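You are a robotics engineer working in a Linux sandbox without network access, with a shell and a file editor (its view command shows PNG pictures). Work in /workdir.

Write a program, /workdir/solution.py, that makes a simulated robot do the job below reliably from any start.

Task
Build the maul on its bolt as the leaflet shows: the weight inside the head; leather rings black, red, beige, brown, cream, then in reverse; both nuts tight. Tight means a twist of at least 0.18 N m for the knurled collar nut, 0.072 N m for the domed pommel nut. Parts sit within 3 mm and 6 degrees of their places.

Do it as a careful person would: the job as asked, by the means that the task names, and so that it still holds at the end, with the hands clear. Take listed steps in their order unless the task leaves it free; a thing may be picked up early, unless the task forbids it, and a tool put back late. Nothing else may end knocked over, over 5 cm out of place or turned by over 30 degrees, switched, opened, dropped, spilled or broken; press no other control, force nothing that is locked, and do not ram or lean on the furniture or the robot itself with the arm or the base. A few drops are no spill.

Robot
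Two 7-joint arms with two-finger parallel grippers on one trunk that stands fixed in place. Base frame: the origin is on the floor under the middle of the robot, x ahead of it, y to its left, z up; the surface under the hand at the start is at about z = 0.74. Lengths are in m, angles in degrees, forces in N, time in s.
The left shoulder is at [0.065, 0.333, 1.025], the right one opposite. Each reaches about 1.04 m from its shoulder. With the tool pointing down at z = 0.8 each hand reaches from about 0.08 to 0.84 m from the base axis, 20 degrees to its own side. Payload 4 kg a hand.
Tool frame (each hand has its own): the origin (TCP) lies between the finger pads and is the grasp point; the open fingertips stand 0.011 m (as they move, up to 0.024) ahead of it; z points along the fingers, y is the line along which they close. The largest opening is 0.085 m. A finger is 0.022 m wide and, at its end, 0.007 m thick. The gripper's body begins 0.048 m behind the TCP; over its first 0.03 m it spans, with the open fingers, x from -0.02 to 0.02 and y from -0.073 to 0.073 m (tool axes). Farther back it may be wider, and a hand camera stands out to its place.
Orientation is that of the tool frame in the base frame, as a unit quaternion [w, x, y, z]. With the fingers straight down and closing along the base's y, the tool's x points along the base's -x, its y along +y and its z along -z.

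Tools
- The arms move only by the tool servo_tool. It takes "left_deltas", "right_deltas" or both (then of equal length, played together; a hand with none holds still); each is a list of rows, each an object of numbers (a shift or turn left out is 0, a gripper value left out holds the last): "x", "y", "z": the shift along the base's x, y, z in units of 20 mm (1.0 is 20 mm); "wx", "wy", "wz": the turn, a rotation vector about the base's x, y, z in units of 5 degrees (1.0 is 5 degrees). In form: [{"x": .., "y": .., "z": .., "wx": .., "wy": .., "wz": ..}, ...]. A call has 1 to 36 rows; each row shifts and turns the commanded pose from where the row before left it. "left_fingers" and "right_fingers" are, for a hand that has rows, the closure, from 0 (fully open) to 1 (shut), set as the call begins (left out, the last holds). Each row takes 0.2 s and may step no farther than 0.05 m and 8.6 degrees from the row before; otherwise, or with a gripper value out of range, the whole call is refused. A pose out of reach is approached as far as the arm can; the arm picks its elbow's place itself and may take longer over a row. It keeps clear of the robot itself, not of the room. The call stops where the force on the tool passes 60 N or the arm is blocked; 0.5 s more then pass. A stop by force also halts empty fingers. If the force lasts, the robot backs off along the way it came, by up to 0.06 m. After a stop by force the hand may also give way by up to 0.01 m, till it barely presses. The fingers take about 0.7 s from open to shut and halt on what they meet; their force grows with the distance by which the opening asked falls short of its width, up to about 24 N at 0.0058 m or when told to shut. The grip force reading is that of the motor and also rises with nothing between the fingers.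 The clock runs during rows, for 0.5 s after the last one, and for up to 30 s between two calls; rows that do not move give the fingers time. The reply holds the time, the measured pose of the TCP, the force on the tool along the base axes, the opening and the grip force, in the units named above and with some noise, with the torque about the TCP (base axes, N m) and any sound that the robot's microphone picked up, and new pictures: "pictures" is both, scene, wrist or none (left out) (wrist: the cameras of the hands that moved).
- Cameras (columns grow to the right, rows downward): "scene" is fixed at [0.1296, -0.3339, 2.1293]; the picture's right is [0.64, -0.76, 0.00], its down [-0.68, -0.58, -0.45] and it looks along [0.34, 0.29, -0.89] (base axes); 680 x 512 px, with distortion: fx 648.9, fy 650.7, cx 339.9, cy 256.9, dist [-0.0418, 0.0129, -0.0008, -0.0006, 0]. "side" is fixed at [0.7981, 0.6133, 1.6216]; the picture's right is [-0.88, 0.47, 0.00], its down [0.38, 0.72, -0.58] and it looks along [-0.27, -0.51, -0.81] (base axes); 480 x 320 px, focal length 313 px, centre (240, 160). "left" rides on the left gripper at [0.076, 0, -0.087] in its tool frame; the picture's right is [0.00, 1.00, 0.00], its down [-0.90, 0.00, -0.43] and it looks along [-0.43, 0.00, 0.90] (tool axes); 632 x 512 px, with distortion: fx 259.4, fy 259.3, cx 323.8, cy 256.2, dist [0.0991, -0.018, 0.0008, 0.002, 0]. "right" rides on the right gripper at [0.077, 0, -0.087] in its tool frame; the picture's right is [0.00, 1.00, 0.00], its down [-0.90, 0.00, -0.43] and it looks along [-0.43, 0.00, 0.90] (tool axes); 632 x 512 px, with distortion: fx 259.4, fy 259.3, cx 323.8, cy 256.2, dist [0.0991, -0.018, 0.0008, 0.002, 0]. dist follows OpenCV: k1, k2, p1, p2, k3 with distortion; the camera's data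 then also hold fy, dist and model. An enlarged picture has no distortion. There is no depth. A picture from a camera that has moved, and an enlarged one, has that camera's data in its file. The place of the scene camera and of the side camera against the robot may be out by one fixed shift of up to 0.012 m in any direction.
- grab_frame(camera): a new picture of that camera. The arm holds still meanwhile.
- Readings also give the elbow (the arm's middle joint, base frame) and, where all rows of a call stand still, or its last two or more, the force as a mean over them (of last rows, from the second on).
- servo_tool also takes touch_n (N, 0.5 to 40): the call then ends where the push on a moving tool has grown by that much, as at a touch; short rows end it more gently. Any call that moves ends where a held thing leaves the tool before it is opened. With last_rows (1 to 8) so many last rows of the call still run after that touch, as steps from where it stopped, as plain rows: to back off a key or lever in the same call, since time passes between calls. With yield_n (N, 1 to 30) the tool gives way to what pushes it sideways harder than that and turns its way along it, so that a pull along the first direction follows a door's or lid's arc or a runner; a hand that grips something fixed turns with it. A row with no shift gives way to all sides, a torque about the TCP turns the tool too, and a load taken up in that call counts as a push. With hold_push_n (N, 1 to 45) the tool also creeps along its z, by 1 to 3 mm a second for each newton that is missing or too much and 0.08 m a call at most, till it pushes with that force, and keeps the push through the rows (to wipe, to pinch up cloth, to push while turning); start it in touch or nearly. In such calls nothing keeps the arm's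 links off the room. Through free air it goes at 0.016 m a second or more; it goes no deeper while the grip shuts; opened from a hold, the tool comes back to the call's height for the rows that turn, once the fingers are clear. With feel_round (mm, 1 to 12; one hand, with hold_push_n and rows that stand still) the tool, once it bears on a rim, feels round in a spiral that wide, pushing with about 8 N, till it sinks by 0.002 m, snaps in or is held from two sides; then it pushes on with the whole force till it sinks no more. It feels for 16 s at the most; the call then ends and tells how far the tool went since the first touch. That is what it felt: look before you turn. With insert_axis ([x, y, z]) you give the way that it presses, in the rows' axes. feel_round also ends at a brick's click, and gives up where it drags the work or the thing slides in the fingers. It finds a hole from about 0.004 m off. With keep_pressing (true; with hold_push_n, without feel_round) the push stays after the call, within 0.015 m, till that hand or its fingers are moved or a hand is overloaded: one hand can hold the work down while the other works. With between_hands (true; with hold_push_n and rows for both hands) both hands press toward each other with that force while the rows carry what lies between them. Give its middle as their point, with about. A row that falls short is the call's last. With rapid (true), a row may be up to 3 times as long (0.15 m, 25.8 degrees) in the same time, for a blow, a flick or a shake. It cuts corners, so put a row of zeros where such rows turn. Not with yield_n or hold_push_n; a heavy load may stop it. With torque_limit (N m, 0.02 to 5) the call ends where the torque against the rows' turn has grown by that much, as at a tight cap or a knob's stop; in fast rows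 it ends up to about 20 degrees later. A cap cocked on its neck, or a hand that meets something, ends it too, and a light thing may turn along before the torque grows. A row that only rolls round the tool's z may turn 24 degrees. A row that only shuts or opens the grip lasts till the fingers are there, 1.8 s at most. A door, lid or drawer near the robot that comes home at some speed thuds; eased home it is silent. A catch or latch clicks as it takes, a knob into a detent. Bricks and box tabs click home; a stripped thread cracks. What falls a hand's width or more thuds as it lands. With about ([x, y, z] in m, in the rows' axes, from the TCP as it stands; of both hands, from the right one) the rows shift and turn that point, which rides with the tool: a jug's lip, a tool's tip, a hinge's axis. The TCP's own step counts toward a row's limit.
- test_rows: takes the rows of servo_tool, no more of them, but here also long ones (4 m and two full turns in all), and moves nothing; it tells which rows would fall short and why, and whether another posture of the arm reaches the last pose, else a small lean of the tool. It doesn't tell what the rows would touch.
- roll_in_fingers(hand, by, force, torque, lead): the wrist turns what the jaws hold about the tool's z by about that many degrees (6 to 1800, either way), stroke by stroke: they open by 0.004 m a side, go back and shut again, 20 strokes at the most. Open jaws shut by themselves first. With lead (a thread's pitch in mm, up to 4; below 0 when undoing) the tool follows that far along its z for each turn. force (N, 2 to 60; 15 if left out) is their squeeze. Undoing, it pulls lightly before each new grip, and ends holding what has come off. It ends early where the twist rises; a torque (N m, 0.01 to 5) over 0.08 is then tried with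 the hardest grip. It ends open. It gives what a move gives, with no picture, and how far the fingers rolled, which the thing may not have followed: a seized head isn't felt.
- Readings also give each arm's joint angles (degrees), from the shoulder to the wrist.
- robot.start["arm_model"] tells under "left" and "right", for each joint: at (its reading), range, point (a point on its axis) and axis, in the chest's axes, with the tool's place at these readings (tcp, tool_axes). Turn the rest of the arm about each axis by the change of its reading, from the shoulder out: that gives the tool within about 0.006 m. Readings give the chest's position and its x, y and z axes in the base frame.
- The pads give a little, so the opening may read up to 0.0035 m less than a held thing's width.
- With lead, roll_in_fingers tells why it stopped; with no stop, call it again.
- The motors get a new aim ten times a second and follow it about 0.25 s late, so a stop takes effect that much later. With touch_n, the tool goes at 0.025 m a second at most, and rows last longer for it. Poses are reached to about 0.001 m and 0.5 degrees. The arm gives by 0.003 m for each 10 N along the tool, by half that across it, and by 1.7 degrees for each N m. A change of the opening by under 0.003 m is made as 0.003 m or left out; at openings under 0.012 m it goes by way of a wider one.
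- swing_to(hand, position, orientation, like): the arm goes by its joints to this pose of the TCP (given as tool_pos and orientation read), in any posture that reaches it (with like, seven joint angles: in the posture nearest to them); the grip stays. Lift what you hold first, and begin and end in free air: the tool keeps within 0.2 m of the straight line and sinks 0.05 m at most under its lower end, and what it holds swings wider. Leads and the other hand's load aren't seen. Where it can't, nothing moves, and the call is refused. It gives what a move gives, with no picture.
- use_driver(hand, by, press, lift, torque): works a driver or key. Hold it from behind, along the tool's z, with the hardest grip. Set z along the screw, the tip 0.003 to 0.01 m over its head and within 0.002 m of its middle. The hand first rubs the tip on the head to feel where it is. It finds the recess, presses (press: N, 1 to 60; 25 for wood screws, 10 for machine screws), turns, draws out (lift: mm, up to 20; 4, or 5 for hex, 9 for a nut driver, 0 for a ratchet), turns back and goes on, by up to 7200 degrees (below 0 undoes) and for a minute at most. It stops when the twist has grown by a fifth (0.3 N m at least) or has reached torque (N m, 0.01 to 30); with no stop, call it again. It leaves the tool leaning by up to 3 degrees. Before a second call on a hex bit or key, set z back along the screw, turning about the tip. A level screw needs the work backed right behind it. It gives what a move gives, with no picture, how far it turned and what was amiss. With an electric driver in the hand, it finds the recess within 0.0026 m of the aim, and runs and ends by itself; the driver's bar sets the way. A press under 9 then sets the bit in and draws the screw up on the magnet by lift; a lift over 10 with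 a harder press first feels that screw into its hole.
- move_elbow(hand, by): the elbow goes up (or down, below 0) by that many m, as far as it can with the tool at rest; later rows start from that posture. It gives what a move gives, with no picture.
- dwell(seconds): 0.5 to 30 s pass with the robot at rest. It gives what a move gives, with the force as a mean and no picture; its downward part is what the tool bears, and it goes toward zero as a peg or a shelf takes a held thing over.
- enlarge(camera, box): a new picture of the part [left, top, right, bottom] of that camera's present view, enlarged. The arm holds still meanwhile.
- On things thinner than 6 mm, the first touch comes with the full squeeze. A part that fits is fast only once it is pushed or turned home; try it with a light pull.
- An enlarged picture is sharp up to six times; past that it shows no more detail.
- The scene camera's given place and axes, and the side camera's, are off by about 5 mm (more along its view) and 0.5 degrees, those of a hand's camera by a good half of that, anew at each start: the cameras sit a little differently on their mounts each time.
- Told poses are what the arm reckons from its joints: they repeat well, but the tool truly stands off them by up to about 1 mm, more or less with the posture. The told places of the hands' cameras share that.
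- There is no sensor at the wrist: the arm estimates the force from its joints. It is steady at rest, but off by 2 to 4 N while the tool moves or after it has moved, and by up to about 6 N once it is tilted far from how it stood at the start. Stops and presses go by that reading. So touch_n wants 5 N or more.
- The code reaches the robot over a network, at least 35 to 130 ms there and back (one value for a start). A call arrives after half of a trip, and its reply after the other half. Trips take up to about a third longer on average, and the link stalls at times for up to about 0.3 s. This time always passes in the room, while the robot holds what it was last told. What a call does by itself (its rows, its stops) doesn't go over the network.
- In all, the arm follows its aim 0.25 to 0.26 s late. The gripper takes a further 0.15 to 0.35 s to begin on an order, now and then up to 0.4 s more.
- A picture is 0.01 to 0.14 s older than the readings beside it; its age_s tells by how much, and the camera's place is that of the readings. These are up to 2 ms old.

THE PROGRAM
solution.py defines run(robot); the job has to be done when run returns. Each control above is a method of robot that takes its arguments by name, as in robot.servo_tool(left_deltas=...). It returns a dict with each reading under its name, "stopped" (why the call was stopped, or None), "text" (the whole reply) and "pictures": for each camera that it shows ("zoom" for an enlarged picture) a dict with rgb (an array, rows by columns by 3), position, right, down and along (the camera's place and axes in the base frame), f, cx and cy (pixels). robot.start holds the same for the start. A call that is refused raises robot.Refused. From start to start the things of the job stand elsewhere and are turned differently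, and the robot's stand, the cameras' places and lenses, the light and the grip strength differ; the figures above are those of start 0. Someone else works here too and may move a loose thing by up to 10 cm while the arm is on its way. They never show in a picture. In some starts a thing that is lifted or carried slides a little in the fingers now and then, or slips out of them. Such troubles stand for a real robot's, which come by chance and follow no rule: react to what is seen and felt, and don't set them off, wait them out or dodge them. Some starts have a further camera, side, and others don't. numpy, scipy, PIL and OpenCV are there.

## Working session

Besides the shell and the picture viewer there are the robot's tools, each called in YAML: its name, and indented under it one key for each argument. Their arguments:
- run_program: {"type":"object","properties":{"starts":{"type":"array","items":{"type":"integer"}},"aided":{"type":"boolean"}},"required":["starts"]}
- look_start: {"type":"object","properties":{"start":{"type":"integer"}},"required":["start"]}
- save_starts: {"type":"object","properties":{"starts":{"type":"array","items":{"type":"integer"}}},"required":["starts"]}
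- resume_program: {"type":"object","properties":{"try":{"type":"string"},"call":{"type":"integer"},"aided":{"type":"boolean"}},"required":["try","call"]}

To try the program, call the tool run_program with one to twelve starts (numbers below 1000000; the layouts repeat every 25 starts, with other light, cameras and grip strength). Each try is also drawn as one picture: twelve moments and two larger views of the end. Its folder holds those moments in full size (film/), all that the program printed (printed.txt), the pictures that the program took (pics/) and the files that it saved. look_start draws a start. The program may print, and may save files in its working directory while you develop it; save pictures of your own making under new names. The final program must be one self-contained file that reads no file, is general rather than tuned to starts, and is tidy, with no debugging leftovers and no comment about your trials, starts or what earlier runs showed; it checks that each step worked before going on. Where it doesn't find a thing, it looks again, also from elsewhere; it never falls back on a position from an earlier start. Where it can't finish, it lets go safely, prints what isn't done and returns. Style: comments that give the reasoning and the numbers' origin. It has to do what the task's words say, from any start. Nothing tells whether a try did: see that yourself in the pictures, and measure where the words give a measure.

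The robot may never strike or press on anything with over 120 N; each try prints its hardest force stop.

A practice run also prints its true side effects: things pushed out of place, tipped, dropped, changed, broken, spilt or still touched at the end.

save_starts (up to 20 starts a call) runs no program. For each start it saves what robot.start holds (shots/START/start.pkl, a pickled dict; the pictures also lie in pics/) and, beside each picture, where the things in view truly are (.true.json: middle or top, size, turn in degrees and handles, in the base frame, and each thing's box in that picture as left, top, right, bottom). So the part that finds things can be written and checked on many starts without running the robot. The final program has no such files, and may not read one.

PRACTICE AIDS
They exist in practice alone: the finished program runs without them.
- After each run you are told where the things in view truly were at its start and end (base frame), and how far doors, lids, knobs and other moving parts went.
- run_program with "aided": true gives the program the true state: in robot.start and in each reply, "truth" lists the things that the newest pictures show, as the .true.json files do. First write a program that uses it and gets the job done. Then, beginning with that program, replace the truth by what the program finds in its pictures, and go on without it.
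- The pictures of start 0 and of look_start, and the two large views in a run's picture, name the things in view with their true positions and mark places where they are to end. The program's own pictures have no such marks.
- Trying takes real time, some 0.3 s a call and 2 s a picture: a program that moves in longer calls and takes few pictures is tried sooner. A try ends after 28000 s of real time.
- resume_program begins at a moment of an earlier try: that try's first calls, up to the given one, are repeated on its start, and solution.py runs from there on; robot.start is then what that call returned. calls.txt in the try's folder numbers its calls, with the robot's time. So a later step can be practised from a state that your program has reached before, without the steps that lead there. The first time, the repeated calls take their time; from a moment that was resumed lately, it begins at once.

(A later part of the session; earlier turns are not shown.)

```bash
cd /workdir/dev; cat src/50_arm.py src/60_grasp.py
```

```text
# --------------------------------------------------------------------------- the arms

class Chain:
    """The kinematics of one arm, to choose postures and to foresee where a move ends."""

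    def __init__(self, start, hand):
        model = start["arm_model"][hand]
        chest = Pose(np.array(start["chest position"]), np.array(start["chest axes"]).T)
        self.reference = np.array(model["at"])
        self.low, self.high = np.array(model["range"]).T
        self.points = chest.to_base(np.array(model["point"]))
        self.axes = unit(np.array(model["axis"]) @ chest.axes.T)
        self.tool = Pose(chest.to_base(np.array(model["tcp"])), chest.axes @ np.array(model["tool_axes"]).T)
        self.shoulder = self.points[1]
        self.side = 1 if hand == "left" else -1

    def forward(self, joints):
        """The tool's pose, and each joint's place and axis."""
        turn, shift, points, axes = np.eye(3), np.zeros(3), [], []
        for point, axis, angle in zip(self.points, self.axes, np.radians(joints - self.reference)):
            points.append(turn @ point + shift)
            axes.append(turn @ axis)
            own = rotation(axis * angle)
            shift, turn = shift + turn @ (point - own @ point), turn @ own
        return Pose(turn @ self.tool.position + shift, turn @ self.tool.axes), np.array(points), np.array(axes)

    def step(self, joints, goal, wish=np.zeros(7)):
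        """The least joint motion toward a pose, plus as much of a wish as leaves the tool alone."""
        pose, points, axes = self.forward(joints)
        # A radian counts as 0.3 m, the length of the hand.
        miss = np.append(goal.position - pose.position, 0.3 * cv2.Rodrigues(goal.axes @ pose.axes.T)[0])
        jacobian = np.vstack([np.cross(axes, pose.position - points).T, 0.3 * axes.T])
        inverse = jacobian.T @ np.linalg.inv(jacobian @ jacobian.T + 1e-4 * np.eye(6))
        change = np.degrees(inverse @ miss) + wish - inverse @ jacobian @ wish
        return joints + change * min(1, 20 / (abs(change).max() + 1e-9)), np.linalg.norm(miss)

    def allows(self, joints):
        return np.all((joints > self.low + 4) & (joints < self.high - 4)) and joints[3] > 14

    def posture(self, pose):
        """Joint angles for a pose with the elbow up and the limbs least twisted, or None."""
        wrist = pose.position - 0.31 * pose.axes[:, 2] - self.shoulder
        for roll in (0, 90, -90):
            joints = np.array([-self.side * azimuth_of(wrist), 25, 0, 85, 0, 50, roll])
            for count in range(50):
                wish = -joints * [0, 0, 0.4, 0, 0.06, 0, 0] if count < 25 else np.zeros(7)
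                joints, miss = self.step(joints, pose, wish)
                joints = np.clip(joints, self.low + 5, self.high - 5)
                if count >= 25 and miss < 0.2 * MM and self.allows(joints):
                    return joints
        return None

    def follow(self, joints, poses):
        """The postures that servo_tool passes along some poses, or None if it would fall short."""
        passed = []
        for goal in poses:
            begin = self.forward(joints)[0]
            count = int(np.linalg.norm(goal.position - begin.position) / 0.02 + begin.angle_to(goal) / 4) + 1
            for share in np.arange(1, count + 1) / count:
                for _ in range(3):
                    joints, miss = self.step(joints, begin.toward(goal, share))
                if miss > MM or not self.allows(joints):
                    return None
                passed.append(joints)
        return passed


class Arm:
    """One arm with its gripper and camera."""

    def __init__(self, robot, hand):
        self.robot, self.hand = robot, hand
        self.chain = Chain(robot.start, hand)
        self.read(robot.start)
        self.aim = self.pose            # rows count from the commanded pose, so it is tracked
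        self.load = None                # the Hold, while a part is in the fingers
        self.wall = -np.inf             # y of the wall on the right, once it has been seen
        self.offset = np.zeros(3)
        self.lens = robot.grab_frame(camera=hand)["pictures"][hand]
        camera = View(self.lens)
        self.mount = Pose(self.pose.to_tool(camera.eye), self.pose.axes.T @ camera.axes.T)

    def read(self, reply):
        w, x, y, z = reply[self.hand + "_orientation"]
        self.pose = Pose(np.array(reply[self.hand + "_tool_pos"]), Rotation.from_quat([x, y, z, w]).as_matrix())
        self.width = reply[self.hand + "_gripper_width"]
        self.twist = reply[self.hand + "_moment"][2]
        self.joints = np.array(reply[self.hand + "_joint angles"])
        self.reply = reply  #D

    def finish(self, reply):
        """Takes in the reply to a move. Returns whether the move ran to its end."""
        self.read(reply)
        if reply["stopped"]:
            self.aim = self.pose
            note(self.hand, "STOP", reply["stopped"][:110], self.pose.position, reply[self.hand + "_wrist_force"])  #D
        for l in reply["text"].split("\n"):  #D
            if not l.startswith(("left", "right", "chest", "t:", "stopped")): note("TEXT", l[:150])  #D
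        if self.load and abs(self.width - self.load.kind.diameter) > 4 * MM:
            name, self.load = self.load.kind.name, None
            raise Setback(f"the {name} slipped out of the fingers")
        return not reply["stopped"]

    def row_to(self, pose):
        """The row from the commanded pose to another. The robot takes rows to the nearest
        0.1 mm, so they are rounded here, where the next row can make up for it."""
        shift = np.round(pose.position - self.aim.position, 4)
        turn = np.round(np.degrees(rotation_vector(pose.axes @ self.aim.axes.T)), 1)
        self.aim = Pose(self.aim.position + shift, rotation(np.radians(turn)) @ self.aim.axes)
        return dict(zip(("x", "y", "z", "wx", "wy", "wz"), np.append(shift / 0.02, turn / 5).tolist()))

    def go(self, *poses, speed=0.15, turn_rate=35, **options):
        """Moves in straight lines through some poses; a row lasts 0.2 s."""
        path = []
        for begin, end in zip((self.aim,) + poses, poses):
            seconds = max(np.linalg.norm(end.position - begin.position) / speed, begin.angle_to(end) / turn_rate)
            count = int(seconds / 0.2 - 1e-3) + 1
            path += [begin.toward(end, row / count) for row in range(1, count + 1)]
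        for first in range(0, len(path), 36):
            rows = [self.row_to(pose) for pose in path[first:first + 36]]
            if not self.finish(self.robot.servo_tool(**{self.hand + "_deltas": rows}, **options)):
                return False
        if np.linalg.norm(self.aim.position - self.pose.position) > 1.6 * MM: note("   miss", (self.pose.position - self.aim.position) * 1000, len(path), speed)  #D
        return True

    def jaws(self, width, rows=1):
        """Opens or shuts the fingers. The squeeze takes about three rows to build up."""
        closure = float(np.clip(1 - width / FULL_OPEN, 0, 1))
        self.finish(self.robot.servo_tool(**{self.hand + "_deltas": [{"x": 0}] * rows,
                                             self.hand + "_fingers": closure}))

    def grip(self, hold, rows=3):
        self.jaws(0, rows)
        if abs(self.width - hold.kind.diameter) > 2.5 * MM:
            raise Setback(f"the fingers shut to {self.width / MM:.1f} mm on the {hold.kind.name}")
        self.load = hold

    def let_go(self, width):
        self.load = None
        self.jaws(width)

    def has_room(self, joints):
        """Whether elbow and wrist, 0.05 m thick, keep off the wall and off the mast in the robot's middle."""
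        x, y, _ = self.chain.forward(joints)[1][3:].T
        return np.all(y > self.wall + 0.09) and np.all(np.hypot(x, y) > 0.16)

    def reaches(self, pose, *onward):
        """Whether the arm can swing to above a pose, come down to it and go on from there."""
        joints = self.chain.posture(pose.at_height(max(CRUISE, pose.position[2])))
        passed = None if joints is None else self.chain.follow(joints, [pose, *onward])
        return passed is not None and all(self.has_room(joints) for joints in [joints] + passed[::2])

    def rise(self):
        low = self.aim.position[2] < CRUISE - MM
        if low and not self.go(self.aim.at_height(CRUISE), speed=0.15 if self.load else 0.22):
            raise Setback(f"the {self.hand} arm was stopped on its way up")

    def swing(self, pose):
        """Goes by the joints to a pose, into a fresh posture. Returns whether it got there."""
        joints = self.chain.posture(pose)
        if joints is None:
            return False
        x, y, z, w = Rotation.from_matrix(pose.axes).as_quat().tolist()
        try:
            reply = self.robot.swing_to(hand=self.hand, position=pose.position.tolist(),
                                        orientation=[w, x, y, z], like=joints.tolist())
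        except self.robot.Refused:
            note("swing refused", self.joints, joints)  #D
            return False
        self.aim = pose
        arrived = self.finish(reply)
        if abs(self.joints - joints).max() > 12: note("posture", self.joints, joints)  #D
        return arrived

    def travel(self, pose):
        """Goes straight up, across at cruising height, and straight down."""
        self.rise()
        above = pose.at_height(max(CRUISE, pose.position[2]))
        # Where the robot finds no direct way, there is one by the easy posture before the shoulder.
        easy = Pose(at_height(self.chain.shoulder + [0.42, 0, 0], CRUISE + 0.03), leaning(0, 15))
        arrived = self.swing(above) or (self.swing(easy) and self.swing(above))
        if arrived and pose.position[2] < CRUISE:
            arrived = self.go(pose)
        if not arrived or np.linalg.norm(self.pose.position - pose.position) > 6 * MM:
            self.aim = self.pose
            raise Setback(f"the {self.hand} arm did not get to where it was sent")

    def bearing(self, point):
        """The azimuth from the shoulder to a point: the way the hand likes to lean there."""
        return azimuth_of(point - self.chain.shoulder)

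    def view_of(self, picture):
        # A picture tells the pose of its moment, and more finely than the readings do.
        told = View(picture)
        axes = told.axes.T @ self.mount.axes.T
        self.pose = Pose(told.eye - axes @ self.mount.position, axes)
        told.eye = told.eye + self.offset @ told.axes
        return told

    def look(self):
        reply = self.robot.grab_frame(camera=self.hand)
        keep_truth(reply)  #D
        return self.view_of(reply["pictures"][self.hand])

    def zoom(self, points, margin):
        """An enlarged picture of some points and of a margin (m) round them."""
        points = np.atleast_2d(points)
        local = (self.pose.to_tool(points) - self.mount.position) @ self.mount.axes
        pixels = self.lens["f"] * local[:, :2] / local[:, 2:] + (self.lens["cx"], self.lens["cy"])
        rim = self.lens["f"] * margin / local[:, 2:]
        low, high = (pixels - rim).min(axis=0), (pixels + rim).max(axis=0)
        # The box has the picture's shape. Past six times, enlarging shows nothing new.
        size = np.array(self.lens["rgb"].shape[1::-1])
        half = size * np.clip(((high - low) / size).max(), 1 / 6, 1) / 2
        middle = np.clip((low + high) / 2, half, size - half)
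        box = np.round(np.append(middle - half, middle + half)).astype(int).tolist()
        reply = self.robot.enlarge(camera=self.hand, box=box)
        keep_truth(reply)  #D
        return self.view_of(reply["pictures"]["zoom"])


# --------------------------------------------------------------------------- grasps

SPARE = 10 * MM         # the jaws open this much wider than a part
LOW_THINGS = MAT + 22 * MM      # no part but the head and the weight stands higher, even propped


def block(x, y, z, spacing):
    """A grid of points that fills a box given in mm, and its mirror image in y."""
    sides = [np.linspace(low, high, int((high - low) / spacing) + 2) for low, high in (x, y, z)]
    points = np.array(list(itertools.product(*sides))) * MM
    return np.vstack([points, points * [1, -1, 1]])


@functools.cache
def hand_shape(width):
    """The hand as points in the tool frame: the pads, and all the rest. The sizes are the
    task's where it gives them, else measured in pictures that one hand took of the other."""
    y, tip = width / 2 / MM, fingertip(width) / MM
    pads = block((-11, 11), (y, y + 7), (tip - 38, tip), 3.5)
    rest = np.vstack([
        block((-7.5, 7.5), (y + 7, y + 14), (tip - 45, tip - 14), 6),       # backs of the fingers
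        block((-14, 14), (y, y + 31), (tip - 62, tip - 45), 9),             # links
        block((-20, 20), (0, min(y + 45, 73)), (-90, -48), 11),             # palm and knuckles
        block((-38, 38), (0, 38), (-140, -100), 13),                        # motor
        block((-55, -35), (0, 14), (-123, -85), 11),                        # box on its back
        block((65, 87), (0, 13), (-118, -87), 9), block((87, 99), (0, 13), (-112, -104), 9),    # camera
        block((-45, 78), (0, 50), (-171, -139), 16),                        # housing on the wrist
        block((-47, 47), (0, 47), (-330, -171), 24)])                       # wrist
    return pads, rest


@dataclass
class Hold:
    """How a part sits in the fingers: its middle, and the tool's lean against its axis."""
    kind: Kind
    middle: np.ndarray      # tool frame
    lean: float

    @classmethod
    def planned(cls, kind, lean, depth):
        """The hold with the pads' lowest corner `depth` under the part's middle.

        The hand leans so that the bolt, once through the part, passes in front of palm and
        camera. A leaning pad points down with a corner, and that corner goes beside the part's
        widest place; a steeper pad is nearly flat below and takes the part nearer its middle.
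        """
        hold, way = cls(kind, np.zeros(3), lean), np.sign(lean)
        inward = (1 + 9 * max(0.0, 1 - abs(lean) / 30)) * MM
        corner = np.array([-0.011 * way, 0, fingertip(kind.diameter)])
        hold.middle = corner + way * inward * hold.frame[:, 0] + depth * hold.frame[:, 2]
        return hold

    @property
    def frame(self):
        """The part's axes in the tool frame: ahead, left, up."""
        return leaning(0, self.lean).T

    def pose(self, centre, azimuth, axis=UP):
        """The tool's pose when the part is at `centre` and stands along `axis`."""
        tipping = rotation(unit(np.cross(UP, axis)) * np.radians(angle_between(UP, axis)))
        axes = tipping @ leaning(azimuth, self.lean)
        return Pose(centre - axes @ self.middle, axes)

    def overhang(self):
        """How far the pads reach below the part."""
        pads = hand_shape(self.kind.diameter)[0]
        return -((pads - self.middle) @ self.frame[:, 2]).min() - self.kind.height / 2

    def clears_bolt(self, seat, gap=4 * MM):
        """Whether the part can be carried down to its seat with a gap between bolt and hand,
        and at a lean with which the arms reach the bolt."""
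        local = (hand_shape(self.kind.diameter)[1] - self.middle) @ self.frame
        beside = local[local[:, 2] < BOLT_TIP - seat + 1.5 * gap]
        return 27 < self.lean < 58 and self.overhang() < 6 * MM and np.all(np.hypot(*beside.T[:2]) > SHANK + gap)


def holds_for(kind, seat):
    """The holds worth trying, each with a cost. Those that don't clear the bolt cost more,
    since the part must then be set down and taken again."""
    deepest = 7 * MM if kind.height < 8 * MM else min(kind.height / 2 - 1.5 * MM, 6.5 * MM if kind.dome else 4.5 * MM)
    options = []
    for lean in (38, 50, 20, 0, -20, -35, -45):
        for lift in np.arange(0, deepest + 1.1 * MM, 1.0 * MM):
            hold = Hold.planned(kind, lean, deepest - lift)
            cost = (0 if hold.clears_bolt(seat, 9 * MM) else 3) + 0.5 * (lean == 50) + 0.3 * lift / MM
            options.append((cost, hold))
    return options


def hold_on_bolt(kind, seat):
    """The hold for a part that is on the bolt: the pads clear of the part below, at the least lean that will do."""
    holds = [Hold.planned(kind, lean, min(kind.height / 2 - 2 * MM, 6.5 * MM)) for lean in (38, 42, 46, 50)]
    return next((hold for hold in holds if hold.clears_bolt(seat, 8 * MM)), holds[-1])


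class Terrain:
    """The height of everything on the table, for a hand that comes straight down."""

    def __init__(self, bench, things, posts):
        heights = np.where(things, LOW_THINGS, bench.floor).astype(np.float32)
        # Wall, leaflet and other furniture. On the robot's side the table merely ends.
        heights[bench.fixed & (bench.points[..., 0] > 0.33)] = CRUISE - 0.06
        for place, radius, top in posts:
            under = bench.within(place, radius)
            heights[under] = np.maximum(heights[under], top)
        self.cells = bench.cells
        self.near, self.wide = (cv2.dilate(heights, disc(margin)) for margin in (2.5 * MM, 8 * MM))

    def crowding(self, pose, width):
        """0 with 8 mm of room all round the hand, 1 with less round the pads, None if it won't fit."""
        crowded = False
        for opening in (width + SPARE, width):
            pads, rest = (pose.to_base(points) for points in hand_shape(opening))
            cells = self.cells(pads)
            if np.any(pads[:, 2] < self.near[cells] + 0.8 * MM) or np.any(rest[:, 2] < self.wide[self.cells(rest)] + 3 * MM):
                return None
            crowded |= np.any(pads[:, 2] < self.wide[cells])
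        return float(crowded)


def choose_pose(arm, holds, fit, terrain, extra_cost=lambda pose: 0):
    """The cheapest pose, with its hold, that has the part at `fit`, is free and in reach."""
    kind = holds[0][1].kind
    axes = [fit.axis, -fit.axis] if fit.tilt > 50 and not kind.dome else [fit.axis]
    bearing = arm.bearing(fit.centre)
    options = []
    for (cost, hold), axis, turn in itertools.product(holds, axes, range(0, 360, 15)):
        # Counting from the tilt's direction brings in the poses whose jaws close level.
        pose = hold.pose(fit.centre, turn + (azimuth_of(axis) if fit.tilt > 1 else bearing), axis)
        jaw_line = pose.axes[:, 1]
        if pose.axes[2, 2] < -0.5 and abs(jaw_line[2]) < 0.55:      # up to 60 degrees of lean, 33 of roll
            sideways = wrapped(azimuth_of(jaw_line) + 90 - bearing)
            options.append((cost + (sideways / 90) ** 2 + 3 * abs(jaw_line[2]) + extra_cost(pose), pose, hold))
    queue = [(cost, number, False, pose, hold) for number, (cost, pose, hold) in enumerate(options)]
    heapq.heapify(queue)
    out_of_reach = []
    while queue and len(out_of_reach) < 60:
        cost, number, checked, pose, hold = heapq.heappop(queue)
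        if any(np.allclose(pose.axes, axes) for axes in out_of_reach):
            continue
        if checked:
            if arm.reaches(pose):
                return pose, hold
            out_of_reach.append(pose.axes)
        elif (crowding := terrain.crowding(pose, kind.diameter)) is not None:
            heapq.heappush(queue, (cost + 0.8 * crowding, number, True, pose, hold))
    return None


def measure_hold(view, tool, hold, tilt_play):
    """Refits a held part in a picture. Returns the hold as seen, and the fit's score."""
    kind = hold.kind
    model = part_edges(view, kind, ANY_EDGE)
    # Seen from above, a dome shows no tilt; and a part slides down the pads rather than up.
    leans = [hold.lean] if kind.dome else hold.lean + np.array([0, -1.5, 1.5]) * tilt_play
    guesses = [Fit(tool.to_base(hold.middle - sag * hold.frame[:, 2]), tool.axes @ Hold(kind, hold.middle, lean).frame[:, 2])
               for lean in leans for sag in (0, 3 * MM)]
    fits = [fit_edges(view, model, guess, [2 * MM, 2 * MM, 1 * MM], 0.1 if kind.dome else tilt_play, 1.5 * MM)
            for guess in guesses]
    # The hold as it was is given up only for a clearly better one.
    fit = max(fits, key=lambda fit: fit.score + 0.02 * (fit is fits[0]))
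    x, y, z = fit.axis @ tool.axes
    askew = abs(y) > np.sin(np.radians(6))      # pads that lie flat on a part leave it no tilt this way
    return Hold(kind, tool.to_tool(fit.centre), np.degrees(np.arctan2(x, -z))), 0 if askew else fit.score
```

```bash
cd /workdir/dev; cat src/70_job.py src/90_debug.py; cat build.sh sum.sh res.sh
```

```text
# --------------------------------------------------------------------------- the job

TWIST = 0.27            # N m at which a stroke on a nut stops: 1.5 times what the collar needs
SEATED = 4 * MM         # a picture gives a height to 1 or 2 mm; a part that hangs is 5 mm up or more


def seat_heights():
    """The height of each part's middle in the finished maul, in the leaflet's order."""
    top, seats = BOLT_HEAD, []
    for kind in ORDER:
        seats.append(top + kind.height / 2)
        top += 0 if kind is WEIGHT else kind.height     # the head goes round the weight
    return seats


class Job:
    def __init__(self, robot):
        self.robot = robot
        self.left, self.right = self.arms = [Arm(robot, "left"), Arm(robot, "right")]
        self.bench = Bench()
        self.tips = {}          # the bolt's tip as each hand reckons it; they differ by up to 2 mm
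        self.tall = {}          # where head and weight stand while they are loose
        self.wide = None        # the newest wide picture
        self.step = 0           # how many parts are on
        self.hint = None        # where the part in hand was last, should it get lost
        self.failed = []        # grasps that did not work on the present part
        self.threading = None   # the arm that has brought the present part over the bolt

    @property
    def kind(self):
        return ORDER[self.step]

    @property
    def seat(self):
        return seat_heights()[self.step]

    # ---- looking about

    def park(self, arm):
        """Takes an arm to its own side of the table, out of the other's way."""
        y = 0.0 if self.bench.bolt is None else self.bench.bolt[1]
        pose = Pose(np.array([0.40, y + arm.chain.side * 0.34, CRUISE]), leaning(0, 12))
        if np.linalg.norm(arm.aim.position - pose.position) > 0.01 or arm.aim.angle_to(pose) > 2:
            arm.travel(pose)

    def take(self, arm):
        self.park(self.right if arm is self.left else self.left)
        return arm

    def arm_for(self, point):
        return self.left if point[1] > self.bench.bolt[1] else self.right

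    def look_at(self, arm, point, short=0.09):
        """Brings the camera over a place, a little short of it, and renews the map there."""
        bearing = arm.bearing(point)
        distance = max(apart(point, arm.chain.shoulder) - short, 0.33)      # nearer, the elbow won't fold
        for back, lean in itertools.product((0, 0.06, 0.12, 0.2), (25, 35, 12) if distance > 0.37 else (12,)):
            pose = Pose(at_height(arm.chain.shoulder + (distance - back) * heading(bearing), CRUISE), leaning(bearing, lean))
            if arm.reaches(pose):
                arm.travel(pose)
                break
        if arm.width < FULL_OPEN - 2 * MM:
            arm.let_go(FULL_OPEN)
        self.wide = arm.look()
        self.bench.update(self.wide)

    def calibrate(self, arm):
        """Measures the camera's offset, at a place where the fingertips have bare table behind them."""
        tips = np.array([[0, side * 0.046, fingertip(FULL_OPEN)] for side in (1, -1)])
        results = []
        for shift in ([0, 0, 0], [0.05, 0.04, 0], [-0.04, -0.05, 0], [0.1, 0, 0]):
            arm.travel(Pose(np.array([0.56, arm.chain.side * 0.28, CRUISE]) + shift, leaning(0, 28)))
            arm.jaws(FULL_OPEN)
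            offset, score = camera_offset(arm.zoom(arm.pose.to_base(tips), 0.016), arm.pose)
            note("calib", arm.hand, offset * 1000, score)  #D
            results.append((score, offset))
            results.sort(key=lambda result: -result[0])
            if len(results) > 1 and results[1][0] > 0.4 and np.linalg.norm(results[0][1] - results[1][1]) < 0.7 * MM:
                break
        score, arm.offset = results[0]
        if score < 0.3:
            raise Unfinished(f"the {arm.hand} camera does not show its fingertips")

    def survey(self):
        """Calibrates the cameras, maps the table and finds the bolt."""
        for arm in self.arms:
            self.park(arm)
        for arm in self.arms:
            self.calibrate(arm)
            self.bench.update(arm.look())
            self.park(arm)
            self.bench.update(arm.look())
        for place in (None, (0.65, 0.0), (0.5, 0.0), (0.8, 0.0)):
            if place:
                self.look_at(self.take(self.left), at_height(place, MAT))
            if (jig := self.bench.find_jig()) is not None:
                break
        else:
            raise Unfinished("the jig with the bolt is nowhere to be seen")
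        # The wall stands where the table ends on the right, abreast of the jig.
        row = self.bench.cells(jig)[0] - int(0.1 / CELL)
        beyond = self.bench.fixed[row] & (self.bench.points[row, :, 1] < jig[1] - 0.3)
        self.right.wall = self.bench.points[row, beyond, 1].max(initial=-1.0)
        note("jig", jig, "wall", self.right.wall)  #D
        self.bench.place_jig(jig)
        for arm in (self.right, self.left):
            self.locate_bolt(self.take(arm), jig)
        self.bench.place_jig(self.tips[self.left])

    def locate_bolt(self, arm, near):
        """Finds the bolt's tip from places just over it. Only a bright disc at the tip's
        height seems to be in the same place from all of them."""
        self.look_at(arm, near, short=0.035)
        self.bench.place_jig(near)
        bearing = arm.bearing(near)
        ahead, aside = heading(bearing), heading(bearing + 90)
        guess, found = at_height(near, BOLT_TIP), []
        for back, shift in ((0.04, 0.035), (0.04, -0.035), (0.02, 0), (0.06, 0), (0.02, 0.02), (0.02, -0.02)):
            pose = Pose(guess + 0.04 * UP - back * ahead + shift * aside, leaning(bearing, 35))
            (arm.go if arm.aim.position[2] < CRUISE - MM else arm.travel)(pose)
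            fit = fit_bolt_tip(arm.zoom(guess, 0.03), guess, 0.02)
            note("tip", fit.centre * 1000, fit.score)  #D
            if fit.score > 0.5:
                for other in found:
                    if apart(other, fit.centre) < 1.5 * MM:
                        self.tips[arm] = (other + fit.centre) / 2
                        return
                found.append(fit.centre)
        raise Unfinished("the bolt's tip is not to be seen in the jig")

    # ---- finding a part

    def identify(self, arm, kind, spot):
        """The pose of the part at a spot, if it is of this kind."""
        view = arm.zoom(spot, max(kind.radius, kind.height / 2) + 0.025)
        floors, colour = self.bench.floors(spot, kind), self.bench.colour_at(spot, kind)
        fit = fit_loose_part(view, kind, spot, floors)
        note("identify", kind.name, fit.centre * 1000, fit.tilt, fit.score, true(kind, fit.centre), "colour", colour * 100)  #D
        if fit.score < 0.45:
            return None
        # The rings all have one hole and nearly one size, so a part must also beat its rivals.
        for rival in dict.fromkeys(ORDER[self.step:-1]):
            if rival is not kind and rival.colour_cost(colour) < 10 and abs(rival.diameter - kind.diameter) < 6 * MM:
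                lead = fit.score - fit_loose_part(view, rival, spot, floors, fit.axis).score
                if lead < 0.025 * (kind.colour_cost(colour) - rival.colour_cost(colour)):
                    note("  rather", rival.name, lead, colour)  #D
                    return None
        return fit

    def places_to_look(self, kind, refused):
        """Where the part was last, then what the map suggests, then all over the table."""
        visited = []

        def suggestions(count):
            for _ in range(count):
                if spots := away_from(self.bench.sightings(kind), refused + visited):
                    visited.append(spots[0])
                    yield spots[0]

        if self.hint is not None:
            yield self.hint
        yield from suggestions(4)
        for x, y in ((0.17, 0.17), (-0.05, 0.3), (-0.25, 0.12), (0.17, 0.45), (-0.25, 0.45), (0.0, 0.1), (0.35, 0.4), (0.0, 0.55)):
            for side in (1, -1):
                yield self.bench.bolt + [x, side * y, 0]
                yield from suggestions(1)

    def find(self, kind, passed_over=()):
        """Finds a loose part of this kind in fresh pictures. Returns the arm over it and its pose."""
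        for short in (0.09, 0.03):      # a second round sees everything from elsewhere
            refused = list(passed_over)
            for place in self.places_to_look(kind, refused):
                arm = self.take(self.arm_for(place))
                self.look_at(arm, place, short)
                likeliest = away_from(self.bench.sightings(kind), refused)[:3]
                in_view = [s for s in likeliest if apart(s, self.wide.eye) < 0.19 and self.bench.fresh[self.bench.cells(s)]]
                for spot in in_view[:2]:
                    if (fit := self.identify(arm, kind, spot)) is not None:
                        if kind in (HEAD, WEIGHT):
                            self.tall[kind] = fit
                        return arm, fit
                    refused.append(spot)
        raise Unfinished(f"no {kind.name} is to be found")

    def terrain(self, kind=None, fit=None, with_bolt=True):
        """The obstacles, leaving out the part that is to be taken."""
        things = self.bench.thing & ~self.bench.within(self.bench.bolt, 0.045)
        if fit is not None:
            things &= ~self.bench.hidden_by(self.wide, kind.body(fit.centre, fit.axis))
            things = opened(things, disc(2.9 * MM))     # its blurred rim
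        posts = []
        for other, place in self.tall.items():
            if other is not kind:
                body = other.body(place.centre, place.axis)
                posts.append((place.centre, max(apart(p, place.centre) for p in body), body[:, 2].max()))
        if with_bolt:
            posts += [(self.bench.bolt, 0.036, BOLT_HEAD), (self.bench.bolt, 0.010, BOLT_TIP + 5 * MM)]
            posts += [(self.bench.bolt, done.radius + 2 * MM, z + done.height / 2)
                      for done, z in zip(ORDER[:self.step], seat_heights())]
        return Terrain(self.bench, things, posts)

    # ---- taking a part and setting it down

    def plan_grasp(self, arm, kind, fit, stay=False):
        def extra_cost(pose):
            again = sum(apart(pose.position, old.position) < 0.03 and pose.angle_to(old) < 20 for old in self.failed)
            return 1.5 * again + (2 if stay and pose.angle_to(arm.aim) > 10 else 0)

        return choose_pose(arm, holds_for(kind, self.seat), fit, self.terrain(kind, fit), extra_cost)

    def find_and_plan(self, kind):
        """A part of this kind that one of the hands can get at, and the grasp for it."""
        passed_over = []
        while True:
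            try:
                arm, fit = self.find(kind, passed_over)
            except Unfinished:
                if passed_over:
                    raise Unfinished(f"the {kind.name} lies where no hand gets at it") from None
                raise
            for hand in (arm, self.right if arm is self.left else self.left):
                if plan := self.plan_grasp(hand, kind, fit):
                    return self.take(hand), fit, plan
            passed_over.append(along_ray(self.wide.eye, fit.centre, MAT))

    def look_closely(self, arm, kind, fit, hover):
        """The part's exact pose, from where the hand hovers over it and, if there is room, from
        60 mm farther back. The two lines of sight cross at its height, and so tell what it lies on."""
        floors, sights = self.bench.floors(fit.centre, kind), []
        behind = hover.moved(0.02 * UP - 0.06 * unit(np.cross(UP, hover.axes[:, 1])))
        has_room = self.terrain(kind, fit).crowding(behind, kind.diameter) is not None and arm.reaches(behind, hover)
        for pose in [behind] * has_room + [hover]:
            (arm.go if sights else arm.travel)(pose)
            view = arm.zoom(kind.body(fit.centre, fit.axis), 0.012)
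            seen = fit_loose_part(view, kind, fit.centre, floors, fit.axis)
            note("closer", seen.centre * 1000, seen.tilt, seen.score, true(kind, seen.centre))  #D
            if seen.score < 0.38 or apart(seen.centre, fit.centre) > 8 * MM:
                raise Setback(f"the {kind.name} is no longer where it was")
            sights += [view.eye, seen.centre]
        if not has_room:
            return seen
        foot = crossing(*sights)[2] - kind.low_point(seen.tilt)
        floor = min([TABLE, MAT] + floors, key=lambda z: abs(z - foot))
        note("  foot", foot * 1000, floor * 1000)  #D
        return fit_loose_part(view, kind, seen.centre, [floor if abs(floor - foot) < 4 * MM else foot], seen.axis)

    def pick(self, kind):
        """Takes a part up and looks at how it sits. Returns the arm, and whether the hold is sure."""
        arm, fit, (pose, hold) = self.find_and_plan(kind)
        self.hint = fit.centre
        arm.jaws(kind.diameter + SPARE)
        fit = self.look_closely(arm, kind, fit, pose.moved(0.055 * UP))
        note("final", fit.centre * 1000, fit.tilt, fit.score, true(kind, fit.centre))  #D
        if not (plan := self.plan_grasp(arm, kind, fit, stay=True)):
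            raise Setback(f"there is no room round the {kind.name}")
        pose, hold = plan
        if pose.angle_to(arm.aim) > 12:
            arm.travel(pose.moved(0.055 * UP))
        note("grasp", arm.hand, "az", wrapped(azimuth_of(pose.axes[:, 1]) + 90 - arm.bearing(fit.centre)), "lean", hold.lean, "roll", pose.axes[2, 1], "overhang", hold.overhang() * 1000)  #D
        self.failed.append(pose)
        arm.go(pose.moved(0.045 * UP), speed=0.06)
        if not arm.go(arm.aim.moved(-0.045 * UP), speed=0.025, touch_n=9) and arm.pose.position[2] > pose.position[2] + 1.5 * MM:
            raise Setback(f"the fingers met something beside the {kind.name}")
        arm.grip(hold)
        self.tall.pop(kind, None)
        arm.go(arm.aim.moved(0.05 * UP), speed=0.06)
        self.failed.pop()
        view = arm.zoom(arm.pose.to_base(kind.body(hold.middle, hold.frame[:, 2])), 0.008)
        seen, score = measure_hold(view, arm.pose, hold, 4)
        note("in hand", (seen.middle - hold.middle) @ hold.frame * 1000, seen.lean, score, "w", arm.width, true(kind, arm.pose.to_base(seen.middle)))  #D
        if score > 0.3:
            arm.load = seen
        return arm, score > 0.3 and not (kind.dome and fit.tilt > 0)

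    def set_down(self, arm):
        """Stands the part in hand upright on a free, level spot."""
        hold, bench = arm.load, self.bench
        room = ndimage.distance_transform_edt(~(bench.thing | bench.fixed | bench.jig)) * CELL
        level = cv2.dilate(bench.floor, disc(0.04)) == cv2.erode(bench.floor, disc(0.04))
        handy = bench.bolt + [-0.1, arm.chain.side * 0.15, 0]
        merit = np.where(level, np.minimum(room, 0.075), 0) - 0.1 * np.linalg.norm(bench.points - at_height(handy, MAT), axis=2)
        terrain = self.terrain()
        for cell in peaks(merit, 20, 0.0)[:8]:
            lift = hold.kind.height / 2 + max(hold.overhang() + MM, 0.5 * MM)
< truncated lines 287-349 >
...d=0.05)

    def find_bolt_again(self, arm):
        self.look_at(arm, self.bench.bolt, short=0.035)
        jig = self.bench.find_jig()
        for hand in (self.right, self.left):
            self.locate_bolt(self.take(hand), self.bench.bolt if jig is None else jig)

    def carry_to_height(self, arm, z, speed, force=9):
        """Raises or lowers the held part's middle. Returns how far off a touch stopped it, if one did."""
        free = arm.go(arm.aim.moved((z - arm.pose.to_base(arm.load.middle)[2]) * UP), speed=speed, touch_n=force)
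        return 0 if free else abs(arm.pose.to_base(arm.load.middle)[2] - z)

    def withdraw(self, arm):
        """Draws the held part off the bolt. The jig stands loose, so a part that sticks is left on."""
        kind = arm.load.kind
        if self.carry_to_height(arm, BOLT_TIP + kind.height / 2 + 12 * MM, 0.025, 12) > 8 * MM:
            arm.let_go(kind.diameter + SPARE)
            raise Setback(f"the {kind.name} sticks on the bolt")
        self.threading = None

    def thread(self, arm):
        """Slides the held part down the bolt as far as it goes without turning."""
        kind, half = arm.load.kind, arm.load.kind.height / 2
        azimuth = self.bolt_azimuth(arm, arm.load)
        for _ in range(4):
            self.line_up(arm, azimuth)
            if kind in THREADS:     # a little past where the thread begins, so that it is felt
                goal = self.seat + THREADS[kind][1] - MM
            else:
                goal = self.seat + max(arm.load.overhang() + MM, 0.7 * MM)
            # Slowly where the hole meets an edge: the tip, the shoulder and, for the head, the weight.
            edges = [BOLT_TIP, SHOULDER] + [BOLT_HEAD + PLATE.height + WEIGHT.height] * (kind is HEAD)
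            legs = [(z + half + dz, speed, 9) for z in edges for dz, speed in ((3 * MM, 0.025), (-5 * MM, 0.008))][1:]
            last = (goal, 0.008, 6) if kind in THREADS else (goal, 0.025, 9)
            for z, speed, force in [leg for leg in legs if leg[0] > goal + 2 * MM] + [last]:
                short = self.carry_to_height(arm, z, speed, force)
                note("  lowered", z * 1000, "short", short * 1000, "F", arm.reply[arm.hand + "_wrist_force"], true(kind, arm.pose.to_base(arm.load.middle)))  #D
                if short > 1.5 * MM:
                    break
            if z + short < goal + (3.5 if kind in THREADS else 2) * MM:
                return azimuth
        raise Setback(f"the {kind.name} does not go down the bolt")

    def height_on_bolt(self, arm):
        """How high the present part is on the bolt, or None if it isn't seen on it from three sides."""
        kind, tip = self.kind, self.tips[arm]
        heights = self.seat + np.arange(-2, 30, 2) * MM
        for turn in (0, 35, -35):
            # From 0.1 m beside the bolt, a height shows as a shift. At 0.845 the fingers pass over any part.
            azimuth = arm.bearing(tip) + turn
            pose = Pose(at_height(tip, max(self.seat + 0.045, 0.845)) - 0.1 * heading(azimuth), leaning(azimuth, 35))
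            if turn == 0 and apart(arm.aim.position, tip) < 0.03 and pose.angle_to(arm.aim) < 25:
                arm.go(arm.aim.at_height(pose.position[2]), pose, speed=0.1)
            else:
                arm.travel(pose)
            view = arm.zoom(np.array([at_height(tip, z) for z in heights[[0, -1]]]), kind.radius + 0.012)
            fit = best_fit(view, part_edges(view, kind, ANY_EDGE), [Fit(at_height(tip, z), UP) for z in heights],
                           [0.7 * MM, 0.7 * MM, 1.5 * MM], 1, 0.8 * MM)
            note("on bolt", (fit.centre - at_height(tip, self.seat)) * 1000, fit.score, true(kind, fit.centre))  #D
            if fit.score > 0.33:
                return fit.centre[2]
        return None

    def take_on_bolt(self, arm, height):
        """Grips the present part where it sits on the bolt. Returns the hand's azimuth."""
        kind = self.kind
        hold = hold_on_bolt(kind, self.seat)
        azimuth = self.bolt_azimuth(arm, hold)
        pose = hold.pose(at_height(self.tips[arm], height), azimuth)
        arm.jaws(kind.diameter + SPARE)
        arm.travel(pose.moved(0.02 * UP))
        arm.go(pose, speed=0.025, touch_n=9)
        arm.grip(hold)
        return azimuth

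    # ---- the nuts

    def stroke(self, arm, pivot, degrees, drop=0.0, rate=42, **options):
        """Swings the hand round the bolt; below 0 is clockwise, which screws a nut down."""
        start, shares = arm.aim, np.linspace(0, 1, int(abs(degrees) / (0.19 * rate)) + 2)[1:]
        return arm.go(*(start.turned(pivot, degrees * share).moved(-drop * share * UP) for share in shares),
                      turn_rate=rate, **options)

    def regrip(self, arm, centre, azimuth, run_up=0):
        """Swings the open hand back round the nut and grips it again."""
        hold, now = hold_on_bolt(self.kind, self.seat), azimuth_of(arm.aim.axes[:, 2])
        arm.go(hold.pose(centre, now))
        self.stroke(arm, centre, wrapped(azimuth - now) + run_up)
        if run_up:
            arm.go(hold.pose(centre, azimuth))
        arm.grip(hold, rows=2)

    def screw(self, arm, azimuth, free_run):
        """Screws the held nut down, quickly for free_run (m), then with care. Returns whether it came tight.

        The bolt stands too far out of the collar for the wrist's roll, and an upright hand
        doesn't reach the top of a far bolt. So the whole hand swings round it, stroke by stroke.
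        """
        kind, pitch = self.kind, THREADS[self.kind][0]
        low, high = self.azimuths_at_bolt(arm, hold_on_bolt(kind, self.seat))[[0, -1]]
        centre, stops = arm.pose.to_base(arm.load.middle), 0
        total = 0  #D
        for count in range(70):
            # A quick stroke has only a guard against jamming: the joints' friction reads as up to 0.5 N m.
            degrees, rate, limit = (azimuth - low, 42, 0.8) if free_run > 0 else (min(azimuth - low, 30), 10, TWIST)
            before, drop = arm.pose, np.clip(centre[2] - self.seat, 0, pitch * degrees / 360)
            free = self.stroke(arm, centre, -degrees, drop, rate, torque_limit=limit)
            turned = before.angle_to(arm.pose)
            total += turned  #D
            if not free or count % 10 == 0: note("stroke", count, "z", centre[2] * 1000, "total", total, turned, free, rate)  #D
            arm.let_go(kind.diameter + SPARE)
            centre = at_height(centre, max(centre[2] - pitch * turned / 360, self.seat))
            free_run -= pitch * turned / 360
            # That friction stops a slow stroke now and then too, but not at once in three postures running.
            stops = stops + 1 if limit == TWIST and not free and turned < 8 else 0
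            if stops == 3:
                break
            if free_run > 0:
                azimuth = high
                self.regrip(arm, centre, azimuth)
            else:
                # The twist reads true only once the joints move the stroke's way: hence a run-up.
                azimuth = max(high - 17 * (1 + count % 3), low + 11)
                self.regrip(arm, centre, azimuth, run_up=6)
        else:
            arm.let_go(kind.diameter + SPARE)
            return False
        if kind is COLLAR:
            # Its 0.18 N m is too near the reading's error to trust the stops alone. A last stroke takes
            # up the bolt's 6 degrees of play in the jig and goes on till the pads slip, at about 0.4 N m.
            self.regrip(arm, centre, max((low + high) / 2, low + 16))
            self.stroke(arm, centre, -16, rate=20, torque_limit=0.8)
            arm.let_go(kind.diameter + SPARE)
        return True

    # ---- step by step

    def clear_hands(self):
        """After a setback: nothing in the fingers, and both hands up."""
        for arm in self.arms:
            if arm.load and arm is self.threading:
                if arm.load.kind in THREADS:
                    arm.let_go(arm.load.kind.diameter + SPARE)
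                else:
                    self.withdraw(arm)
            if arm.load:
                self.set_down(arm)
            if arm.aim.position[2] < CRUISE - MM:
                arm.let_go(max(arm.width, (self.kind.diameter if self.step < len(ORDER) else 0) + SPARE))
                arm.rise()

    def try_mounting(self):
        """One try at the present part, from wherever it is. Returns whether it is now in its place."""
        kind, arm = self.kind, self.threading
        height = None if arm is None else self.height_on_bolt(self.take(arm))
        if height is None:
            self.threading = None
            arm, sure = self.pick(kind)
            if not (sure and arm.load.clears_bolt(self.seat)):
                self.set_down(arm)
                return False
            azimuth = self.thread(arm)
        elif kind in THREADS:
            azimuth = self.take_on_bolt(arm, height)
        elif height > self.seat + SEATED:
            self.take_on_bolt(arm, height)
            self.carry_to_height(arm, self.seat, 0.008, 12)
        else:
            return True
        if kind in THREADS:
            checkpoint(self, "screw", arm.hand, azimuth)  #D
            fast = self.screw(arm, azimuth, THREADS[kind][1] - MM if height is None else height - self.seat - SEATED)
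        else:
            fast = True
            arm.let_go(kind.diameter + SPARE)
        height = self.height_on_bolt(arm)
        return fast and height is not None and height < self.seat + SEATED

    def mount(self):
        """Puts the next part on."""
        self.hint = self.tall[self.kind].centre if self.kind in self.tall else None
        self.failed, self.threading, troubled = [], None, False
        for _ in range(12):
            try:
                if troubled:
                    self.clear_hands()
                    troubled = False
                if self.try_mounting():
                    return
            except Setback as setback:
                print(f"Trying again: {setback}.")
                troubled = True
        raise Unfinished(f"the {self.kind.name} would not go on")

    def stand_back(self):
        """Leaves nothing in the fingers and takes both hands clear, as far as that can be done."""
        for _ in range(3):
            try:
                self.clear_hands()
                for arm in self.arms:
                    self.park(arm)
                return
            except (Setback, self.robot.Refused) as trouble:
                print(f"While standing back: {trouble}.")

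    def build(self):
        self.survey()
        for kind in (HEAD, WEIGHT):
            self.find(kind)
        self.assemble()

    def assemble(self):
        while self.step < len(ORDER):
            note("=====", self.step, ORDER[self.step].name, self.left.reply["t"], self.right.reply["t"])  #D
            checkpoint(self, "step")  #D
            self.mount()
            self.step += 1


def run(robot):
    job = Job(robot)
    try:
        job.build()
        print("The maul is built and both nuts are tight.")
    except (Unfinished, Setback, robot.Refused) as trouble:
        print(f"Stopped: {trouble}. Not on the bolt: {', '.join(kind.name for kind in ORDER[job.step:])}.")
    job.stand_back()


TRUTH = []
def keep_truth(reply):
    if reply.get("truth"): TRUTH[:] = reply["truth"]
def true(kind, centre):
    key = dict(plate="plate", weight="weight", head="nylon", nut=kind.name.split()[0], washer="washer", ring=kind.name.split()[0])[kind.name.split()[-1]]
    things = [t for t in TRUTH if key in t["name"].split()]
    if not things: return ""
    t = min(things, key=lambda t: np.linalg.norm(np.array(t["centre"]) - centre))
    if kind is POMMEL: note(t)
    e = (centre - t["centre"]) * 1000
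    return "{err %.1f %.1f %.1f tilt %s yaw %s}" % (*e, t.get("tilt", 0), t.get("yaw"))
def note(*items):
    def f(x):
        if isinstance(x, (float, np.floating)): return "%.3g" % x if abs(x) < 10 else "%.1f" % x
        if isinstance(x, (np.ndarray, list)): return "[" + " ".join("%.3f" % v if np.abs(x).max() < 1.2 and np.abs(x).max() > 0.7 and len(x) == 3 and x[2] > 0.7 else "%.1f" % v for v in x) + "]"
        return str(x)
    with open("log.txt", "a") as out: _print(*map(f, items), file=out)
import builtins
_print = builtins.print
def print(text):
    note(text)
    if not text.startswith("Trying"): _print(text[:150])

import pickle, io, zlib
KINDS = {k.name: k for k in ORDER}
class _P(pickle.Pickler):
    def persistent_id(self, o):
        if isinstance(o, Kind): return ("kind", o.name)
        if o is self.robot: return ("robot",)
        if isinstance(o, type) and o.__name__ in ("Job","Arm","Bench","Chain","View","Pose","Fit","Hold"): return ("class", o.__name__)
class _U(pickle.Unpickler):
    def persistent_load(self, p):
        return KINDS[p[1]] if p[0] == "kind" else self.robot if p[0] == "robot" else globals()[p[1]]
def checkpoint(job, tag, *extra):
    t = max(a.reply["t"] for a in job.arms)
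    for a in job.arms: a.reply = {k: v for k, v in a.reply.items() if k != "pictures"}
    b = job.bench; keep = b.points, b.colour, b.slant
    b.points, b.colour, b.slant = None, b.colour.astype(np.float16), b.slant.astype(np.float16)
    wide = job.wide.rgb; job.wide.rgb = None
    f = io.BytesIO(); p = _P(f); p.robot = job.robot; p.dump((job, extra))
    b.points, b.colour, b.slant = keep; job.wide.rgb = wide
    open(f"ck_{job.step:02d}_{tag}.bin", "wb").write(zlib.compress(f.getvalue(), 1))
    note("checkpoint", job.step, tag, "t", t)
def restore(robot, blob):
    u = _U(io.BytesIO(zlib.decompress(blob))); u.robot = robot
    job, extra = u.load()
    b = job.bench; b.points = Bench().points; b.colour = b.colour.astype(float); b.slant = b.slant.astype(float)
    return job, extra
#!/bin/bash
# build.sh [final] : solution.py from src/
cd /workdir/dev
if [ "$1" = final ]; then cat src/[0-8]*.py | grep -v '#D$' > ../solution.py; else cat src/[0-9]*.py $1 > ../solution.py; fi
python3 -m py_compile ../solution.py && wc -l ../solution.py
#!/bin/bash
# sum.sh RUNPREFIX : setbacks and nut strokes of each try
cd /workdir/runs
for d in $(ls -d $1_start* | sort -t t -k3 -n); do echo "--- $d $(tail -1 $d/log.txt | cut -c1-110)"; grep -E "Trying|While|=====|TEXT" $d/log.txt | awk '/=====/{st=$2; next} {sub("Trying again: ",""); c[st": "$0]++; if(c[st": "$0]==1) o[++n]=st": "$0} END{for(i=1;i<=n;i++) print "  ", c[o[i]]"x", o[i]}' | cut -c1-130; grep -E "^stroke.*False" $d/log.txt | awk '{printf "%s/%s/%s ", int($6), int($7), $9} END{print ""}' | cut -c1-260; done
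#!/bin/bash
# res.sh RUN STEP [tail] : build for resuming at a step; prints the call number
cd /workdir/dev
n=$(printf %02d $2)
(echo; echo "CK='/workdir/runs/$1/ck_${n}_step.bin'"; cat ${3:-x2.py}) > /tmp/tail.py
./build.sh /tmp/tail.py
t=$(grep "^checkpoint $2 step" ../runs/$1/log.txt | awk '{print $NF}')
awk -v t=$t '$2<=t+0.05{c=$0} END{print "call", c}' ../runs/$1/calls.txt
```

```bash
cd /workdir/dev; sed -n 280,352p src/70_job.py; cat x2.py; cat x3.py; cat ed.py; cat ck.py; cat lib.py
```

```text
        room = ndimage.distance_transform_edt(~(bench.thing | bench.fixed | bench.jig)) * CELL
        level = cv2.dilate(bench.floor, disc(0.04)) == cv2.erode(bench.floor, disc(0.04))
        handy = bench.bolt + [-0.1, arm.chain.side * 0.15, 0]
        merit = np.where(level, np.minimum(room, 0.075), 0) - 0.1 * np.linalg.norm(bench.points - at_height(handy, MAT), axis=2)
        terrain = self.terrain()
        for cell in peaks(merit, 20, 0.0)[:8]:
            lift = hold.kind.height / 2 + max(hold.overhang() + MM, 0.5 * MM)
            centre = at_height(bench.points[cell], bench.floor[cell] + lift)
            if plan := choose_pose(arm, [(0, hold)], Fit(centre + MM * UP, UP), terrain):
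                break
        else:
            raise Setback(f"there is no room to set the {hold.kind.name} down")
        note("set down at", centre, "lean", hold.lean)  #D
        arm.travel(plan[0].moved(0.03 * UP))
        self.hint = centre
        arm.go(plan[0].moved(-MM * UP), speed=0.02, touch_n=7)
        arm.let_go(hold.kind.diameter + SPARE)
        arm.go(arm.aim.moved(0.05 * UP), speed=0.08)

    # ---- at the bolt

    def azimuths_at_bolt(self, arm, hold):
        """The sides from which the hand can work at the bolt, and between which it can swing
        round it: the longest unbroken run within 51 degrees of the way from the shoulder."""
        bearing, centre = arm.bearing(self.tips[arm]), at_height(self.tips[arm], self.seat + 5 * MM)
        terrain = self.terrain(hold.kind, with_bolt=False)

        def is_free(turn):
            poses = [hold.pose(centre, bearing + part) for part in np.linspace(0, turn, abs(turn) // 17 + 1)]
            return terrain.crowding(poses[-1], hold.kind.diameter) is not None and arm.reaches(*poses)

        runs = [list(run) for free, run in itertools.groupby(range(-51, 52, 17), is_free) if free]
        if not runs:
            raise Setback("the hand has no room at the bolt")
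        return bearing + np.array(max(runs, key=len))

    def bolt_azimuth(self, arm, hold):
        return min(self.azimuths_at_bolt(arm, hold), key=lambda azimuth: abs(azimuth - arm.bearing(self.tips[arm])))

    def line_up(self, arm, azimuth):
        """Brings the held part's hole over the bolt's tip, 3 mm above it.

        Part and tip are measured in one picture, so the errors of camera and arm cancel.
        For that picture the part is held beside the tip, on the side away from the camera.
        """
        hold, kind, tip = arm.load, arm.load.kind, self.tips[arm]
        over = (kind.height / 2 + 12 * MM) * UP
        away = np.sign((hold.middle - arm.mount.position) @ hold.frame[:, 0]) * heading(azimuth)
        beyond = hold.pose(tip + over + (kind.radius + 9 * MM) * away, azimuth)
        if self.threading:
            self.withdraw(arm)
            arm.go(beyond, speed=0.06)
        else:
            arm.travel(beyond)
        self.hint = at_height(tip, MAT)
        view = arm.zoom(np.vstack([arm.pose.to_base(kind.body(hold.middle, hold.frame[:, 2])), tip]), 0.011)
        seen, score = measure_hold(view, arm.pose, hold, 3)
        end = refit_bolt_tip(view, tip)
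        if end.score < 0.45:
            end = refit_bolt_tip(view, fit_bolt_tip(view, tip, 0.012).centre)
        note("line up", (seen.middle - hold.middle) @ hold.frame * 1000, seen.lean, score, "tip", (end.centre - tip) * 1000, end.score)  #D
        if score < 0.25 or not seen.clears_bolt(self.seat):
            raise Setback(f"the {kind.name} has shifted in the fingers")
        arm.load = seen
        if end.score < 0.45:
            self.set_down(arm)
            self.find_bolt_again(arm)
            raise Setback("the bolt's tip was not where it had been")
        self.tips[arm], self.threading = end.centre, arm
        arm.go(*(seen.pose(end.centre + lift, azimuth) for lift in (over, over - 9 * MM * UP)), speed=0.05)

    def find_bolt_again(self, arm):
        self.look_at(arm, self.bench.bolt, short=0.035)

def run(robot):
    job, extra = restore(robot, open(CK, "rb").read())
    try:
        job.assemble()
    except Unfinished as e: print(str(e))

def run(robot):
    job, extra = restore(robot, open(CK, "rb").read())
    job.threading = None; job.bench.classify(); job.bench.place_jig(job.bench.bolt)
    try:
        job.mount()
    except Unfinished as e: print(str(e))
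def sub(f,a,b,n=1):
    f='/workdir/dev/src/'+f; s=open(f).read(); assert s.count(a)>=1,(f,a); open(f,'w').write(s.replace(a,b) if n==0 else s.replace(a,b,n))
def between(f,a,b,new):
    f='/workdir/dev/src/'+f; s=open(f).read(); i=s.index(a); j=s.index(b,i+1) if b else len(s); open(f,'w').write(s[:i]+new+s[j:])
from lib import *
import pickle,io,zlib
exec(open('/workdir/dev/src/90_debug.py').read().split('import pickle')[1].split('\n',1)[1])
def note(*a): pass
def load(run,step,tag='step'):
    return restore(None,open(f'/workdir/runs/{run}/ck_{step:02d}_{tag}.bin','rb').read())[0]
def mapimg(b,sc=1.6):
    c=b.colour; g=np.exp(c[...,0])*90; im=np.dstack([g*np.exp(c[...,1]-.15),g,g*np.exp(c[...,2]-.1)]).clip(0,255).astype(np.uint8)
    im[b.slant>=90]=0
    im2=im.copy(); im2[b.thing]=(255,0,255); im2[b.fixed]=(80,80,80)
    x=slice(80,420); y=slice(120,780)
    return cv2.resize(np.vstack([im[x,y][::-1,::-1],im2[x,y][::-1,::-1]]),None,fx=sc,fy=sc,interpolation=cv2.INTER_NEAREST)
import glob,json
exec(''.join(open(f).read() for f in sorted(glob.glob('/workdir/dev/src/[0-8]*.py'))),globals())
def note(*a): pass
def pic(f):
    from PIL import Image
    d=json.load(open(f[:-4]+'.json')); d['rgb']=np.array(Image.open(f).convert('RGB')); return d
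```

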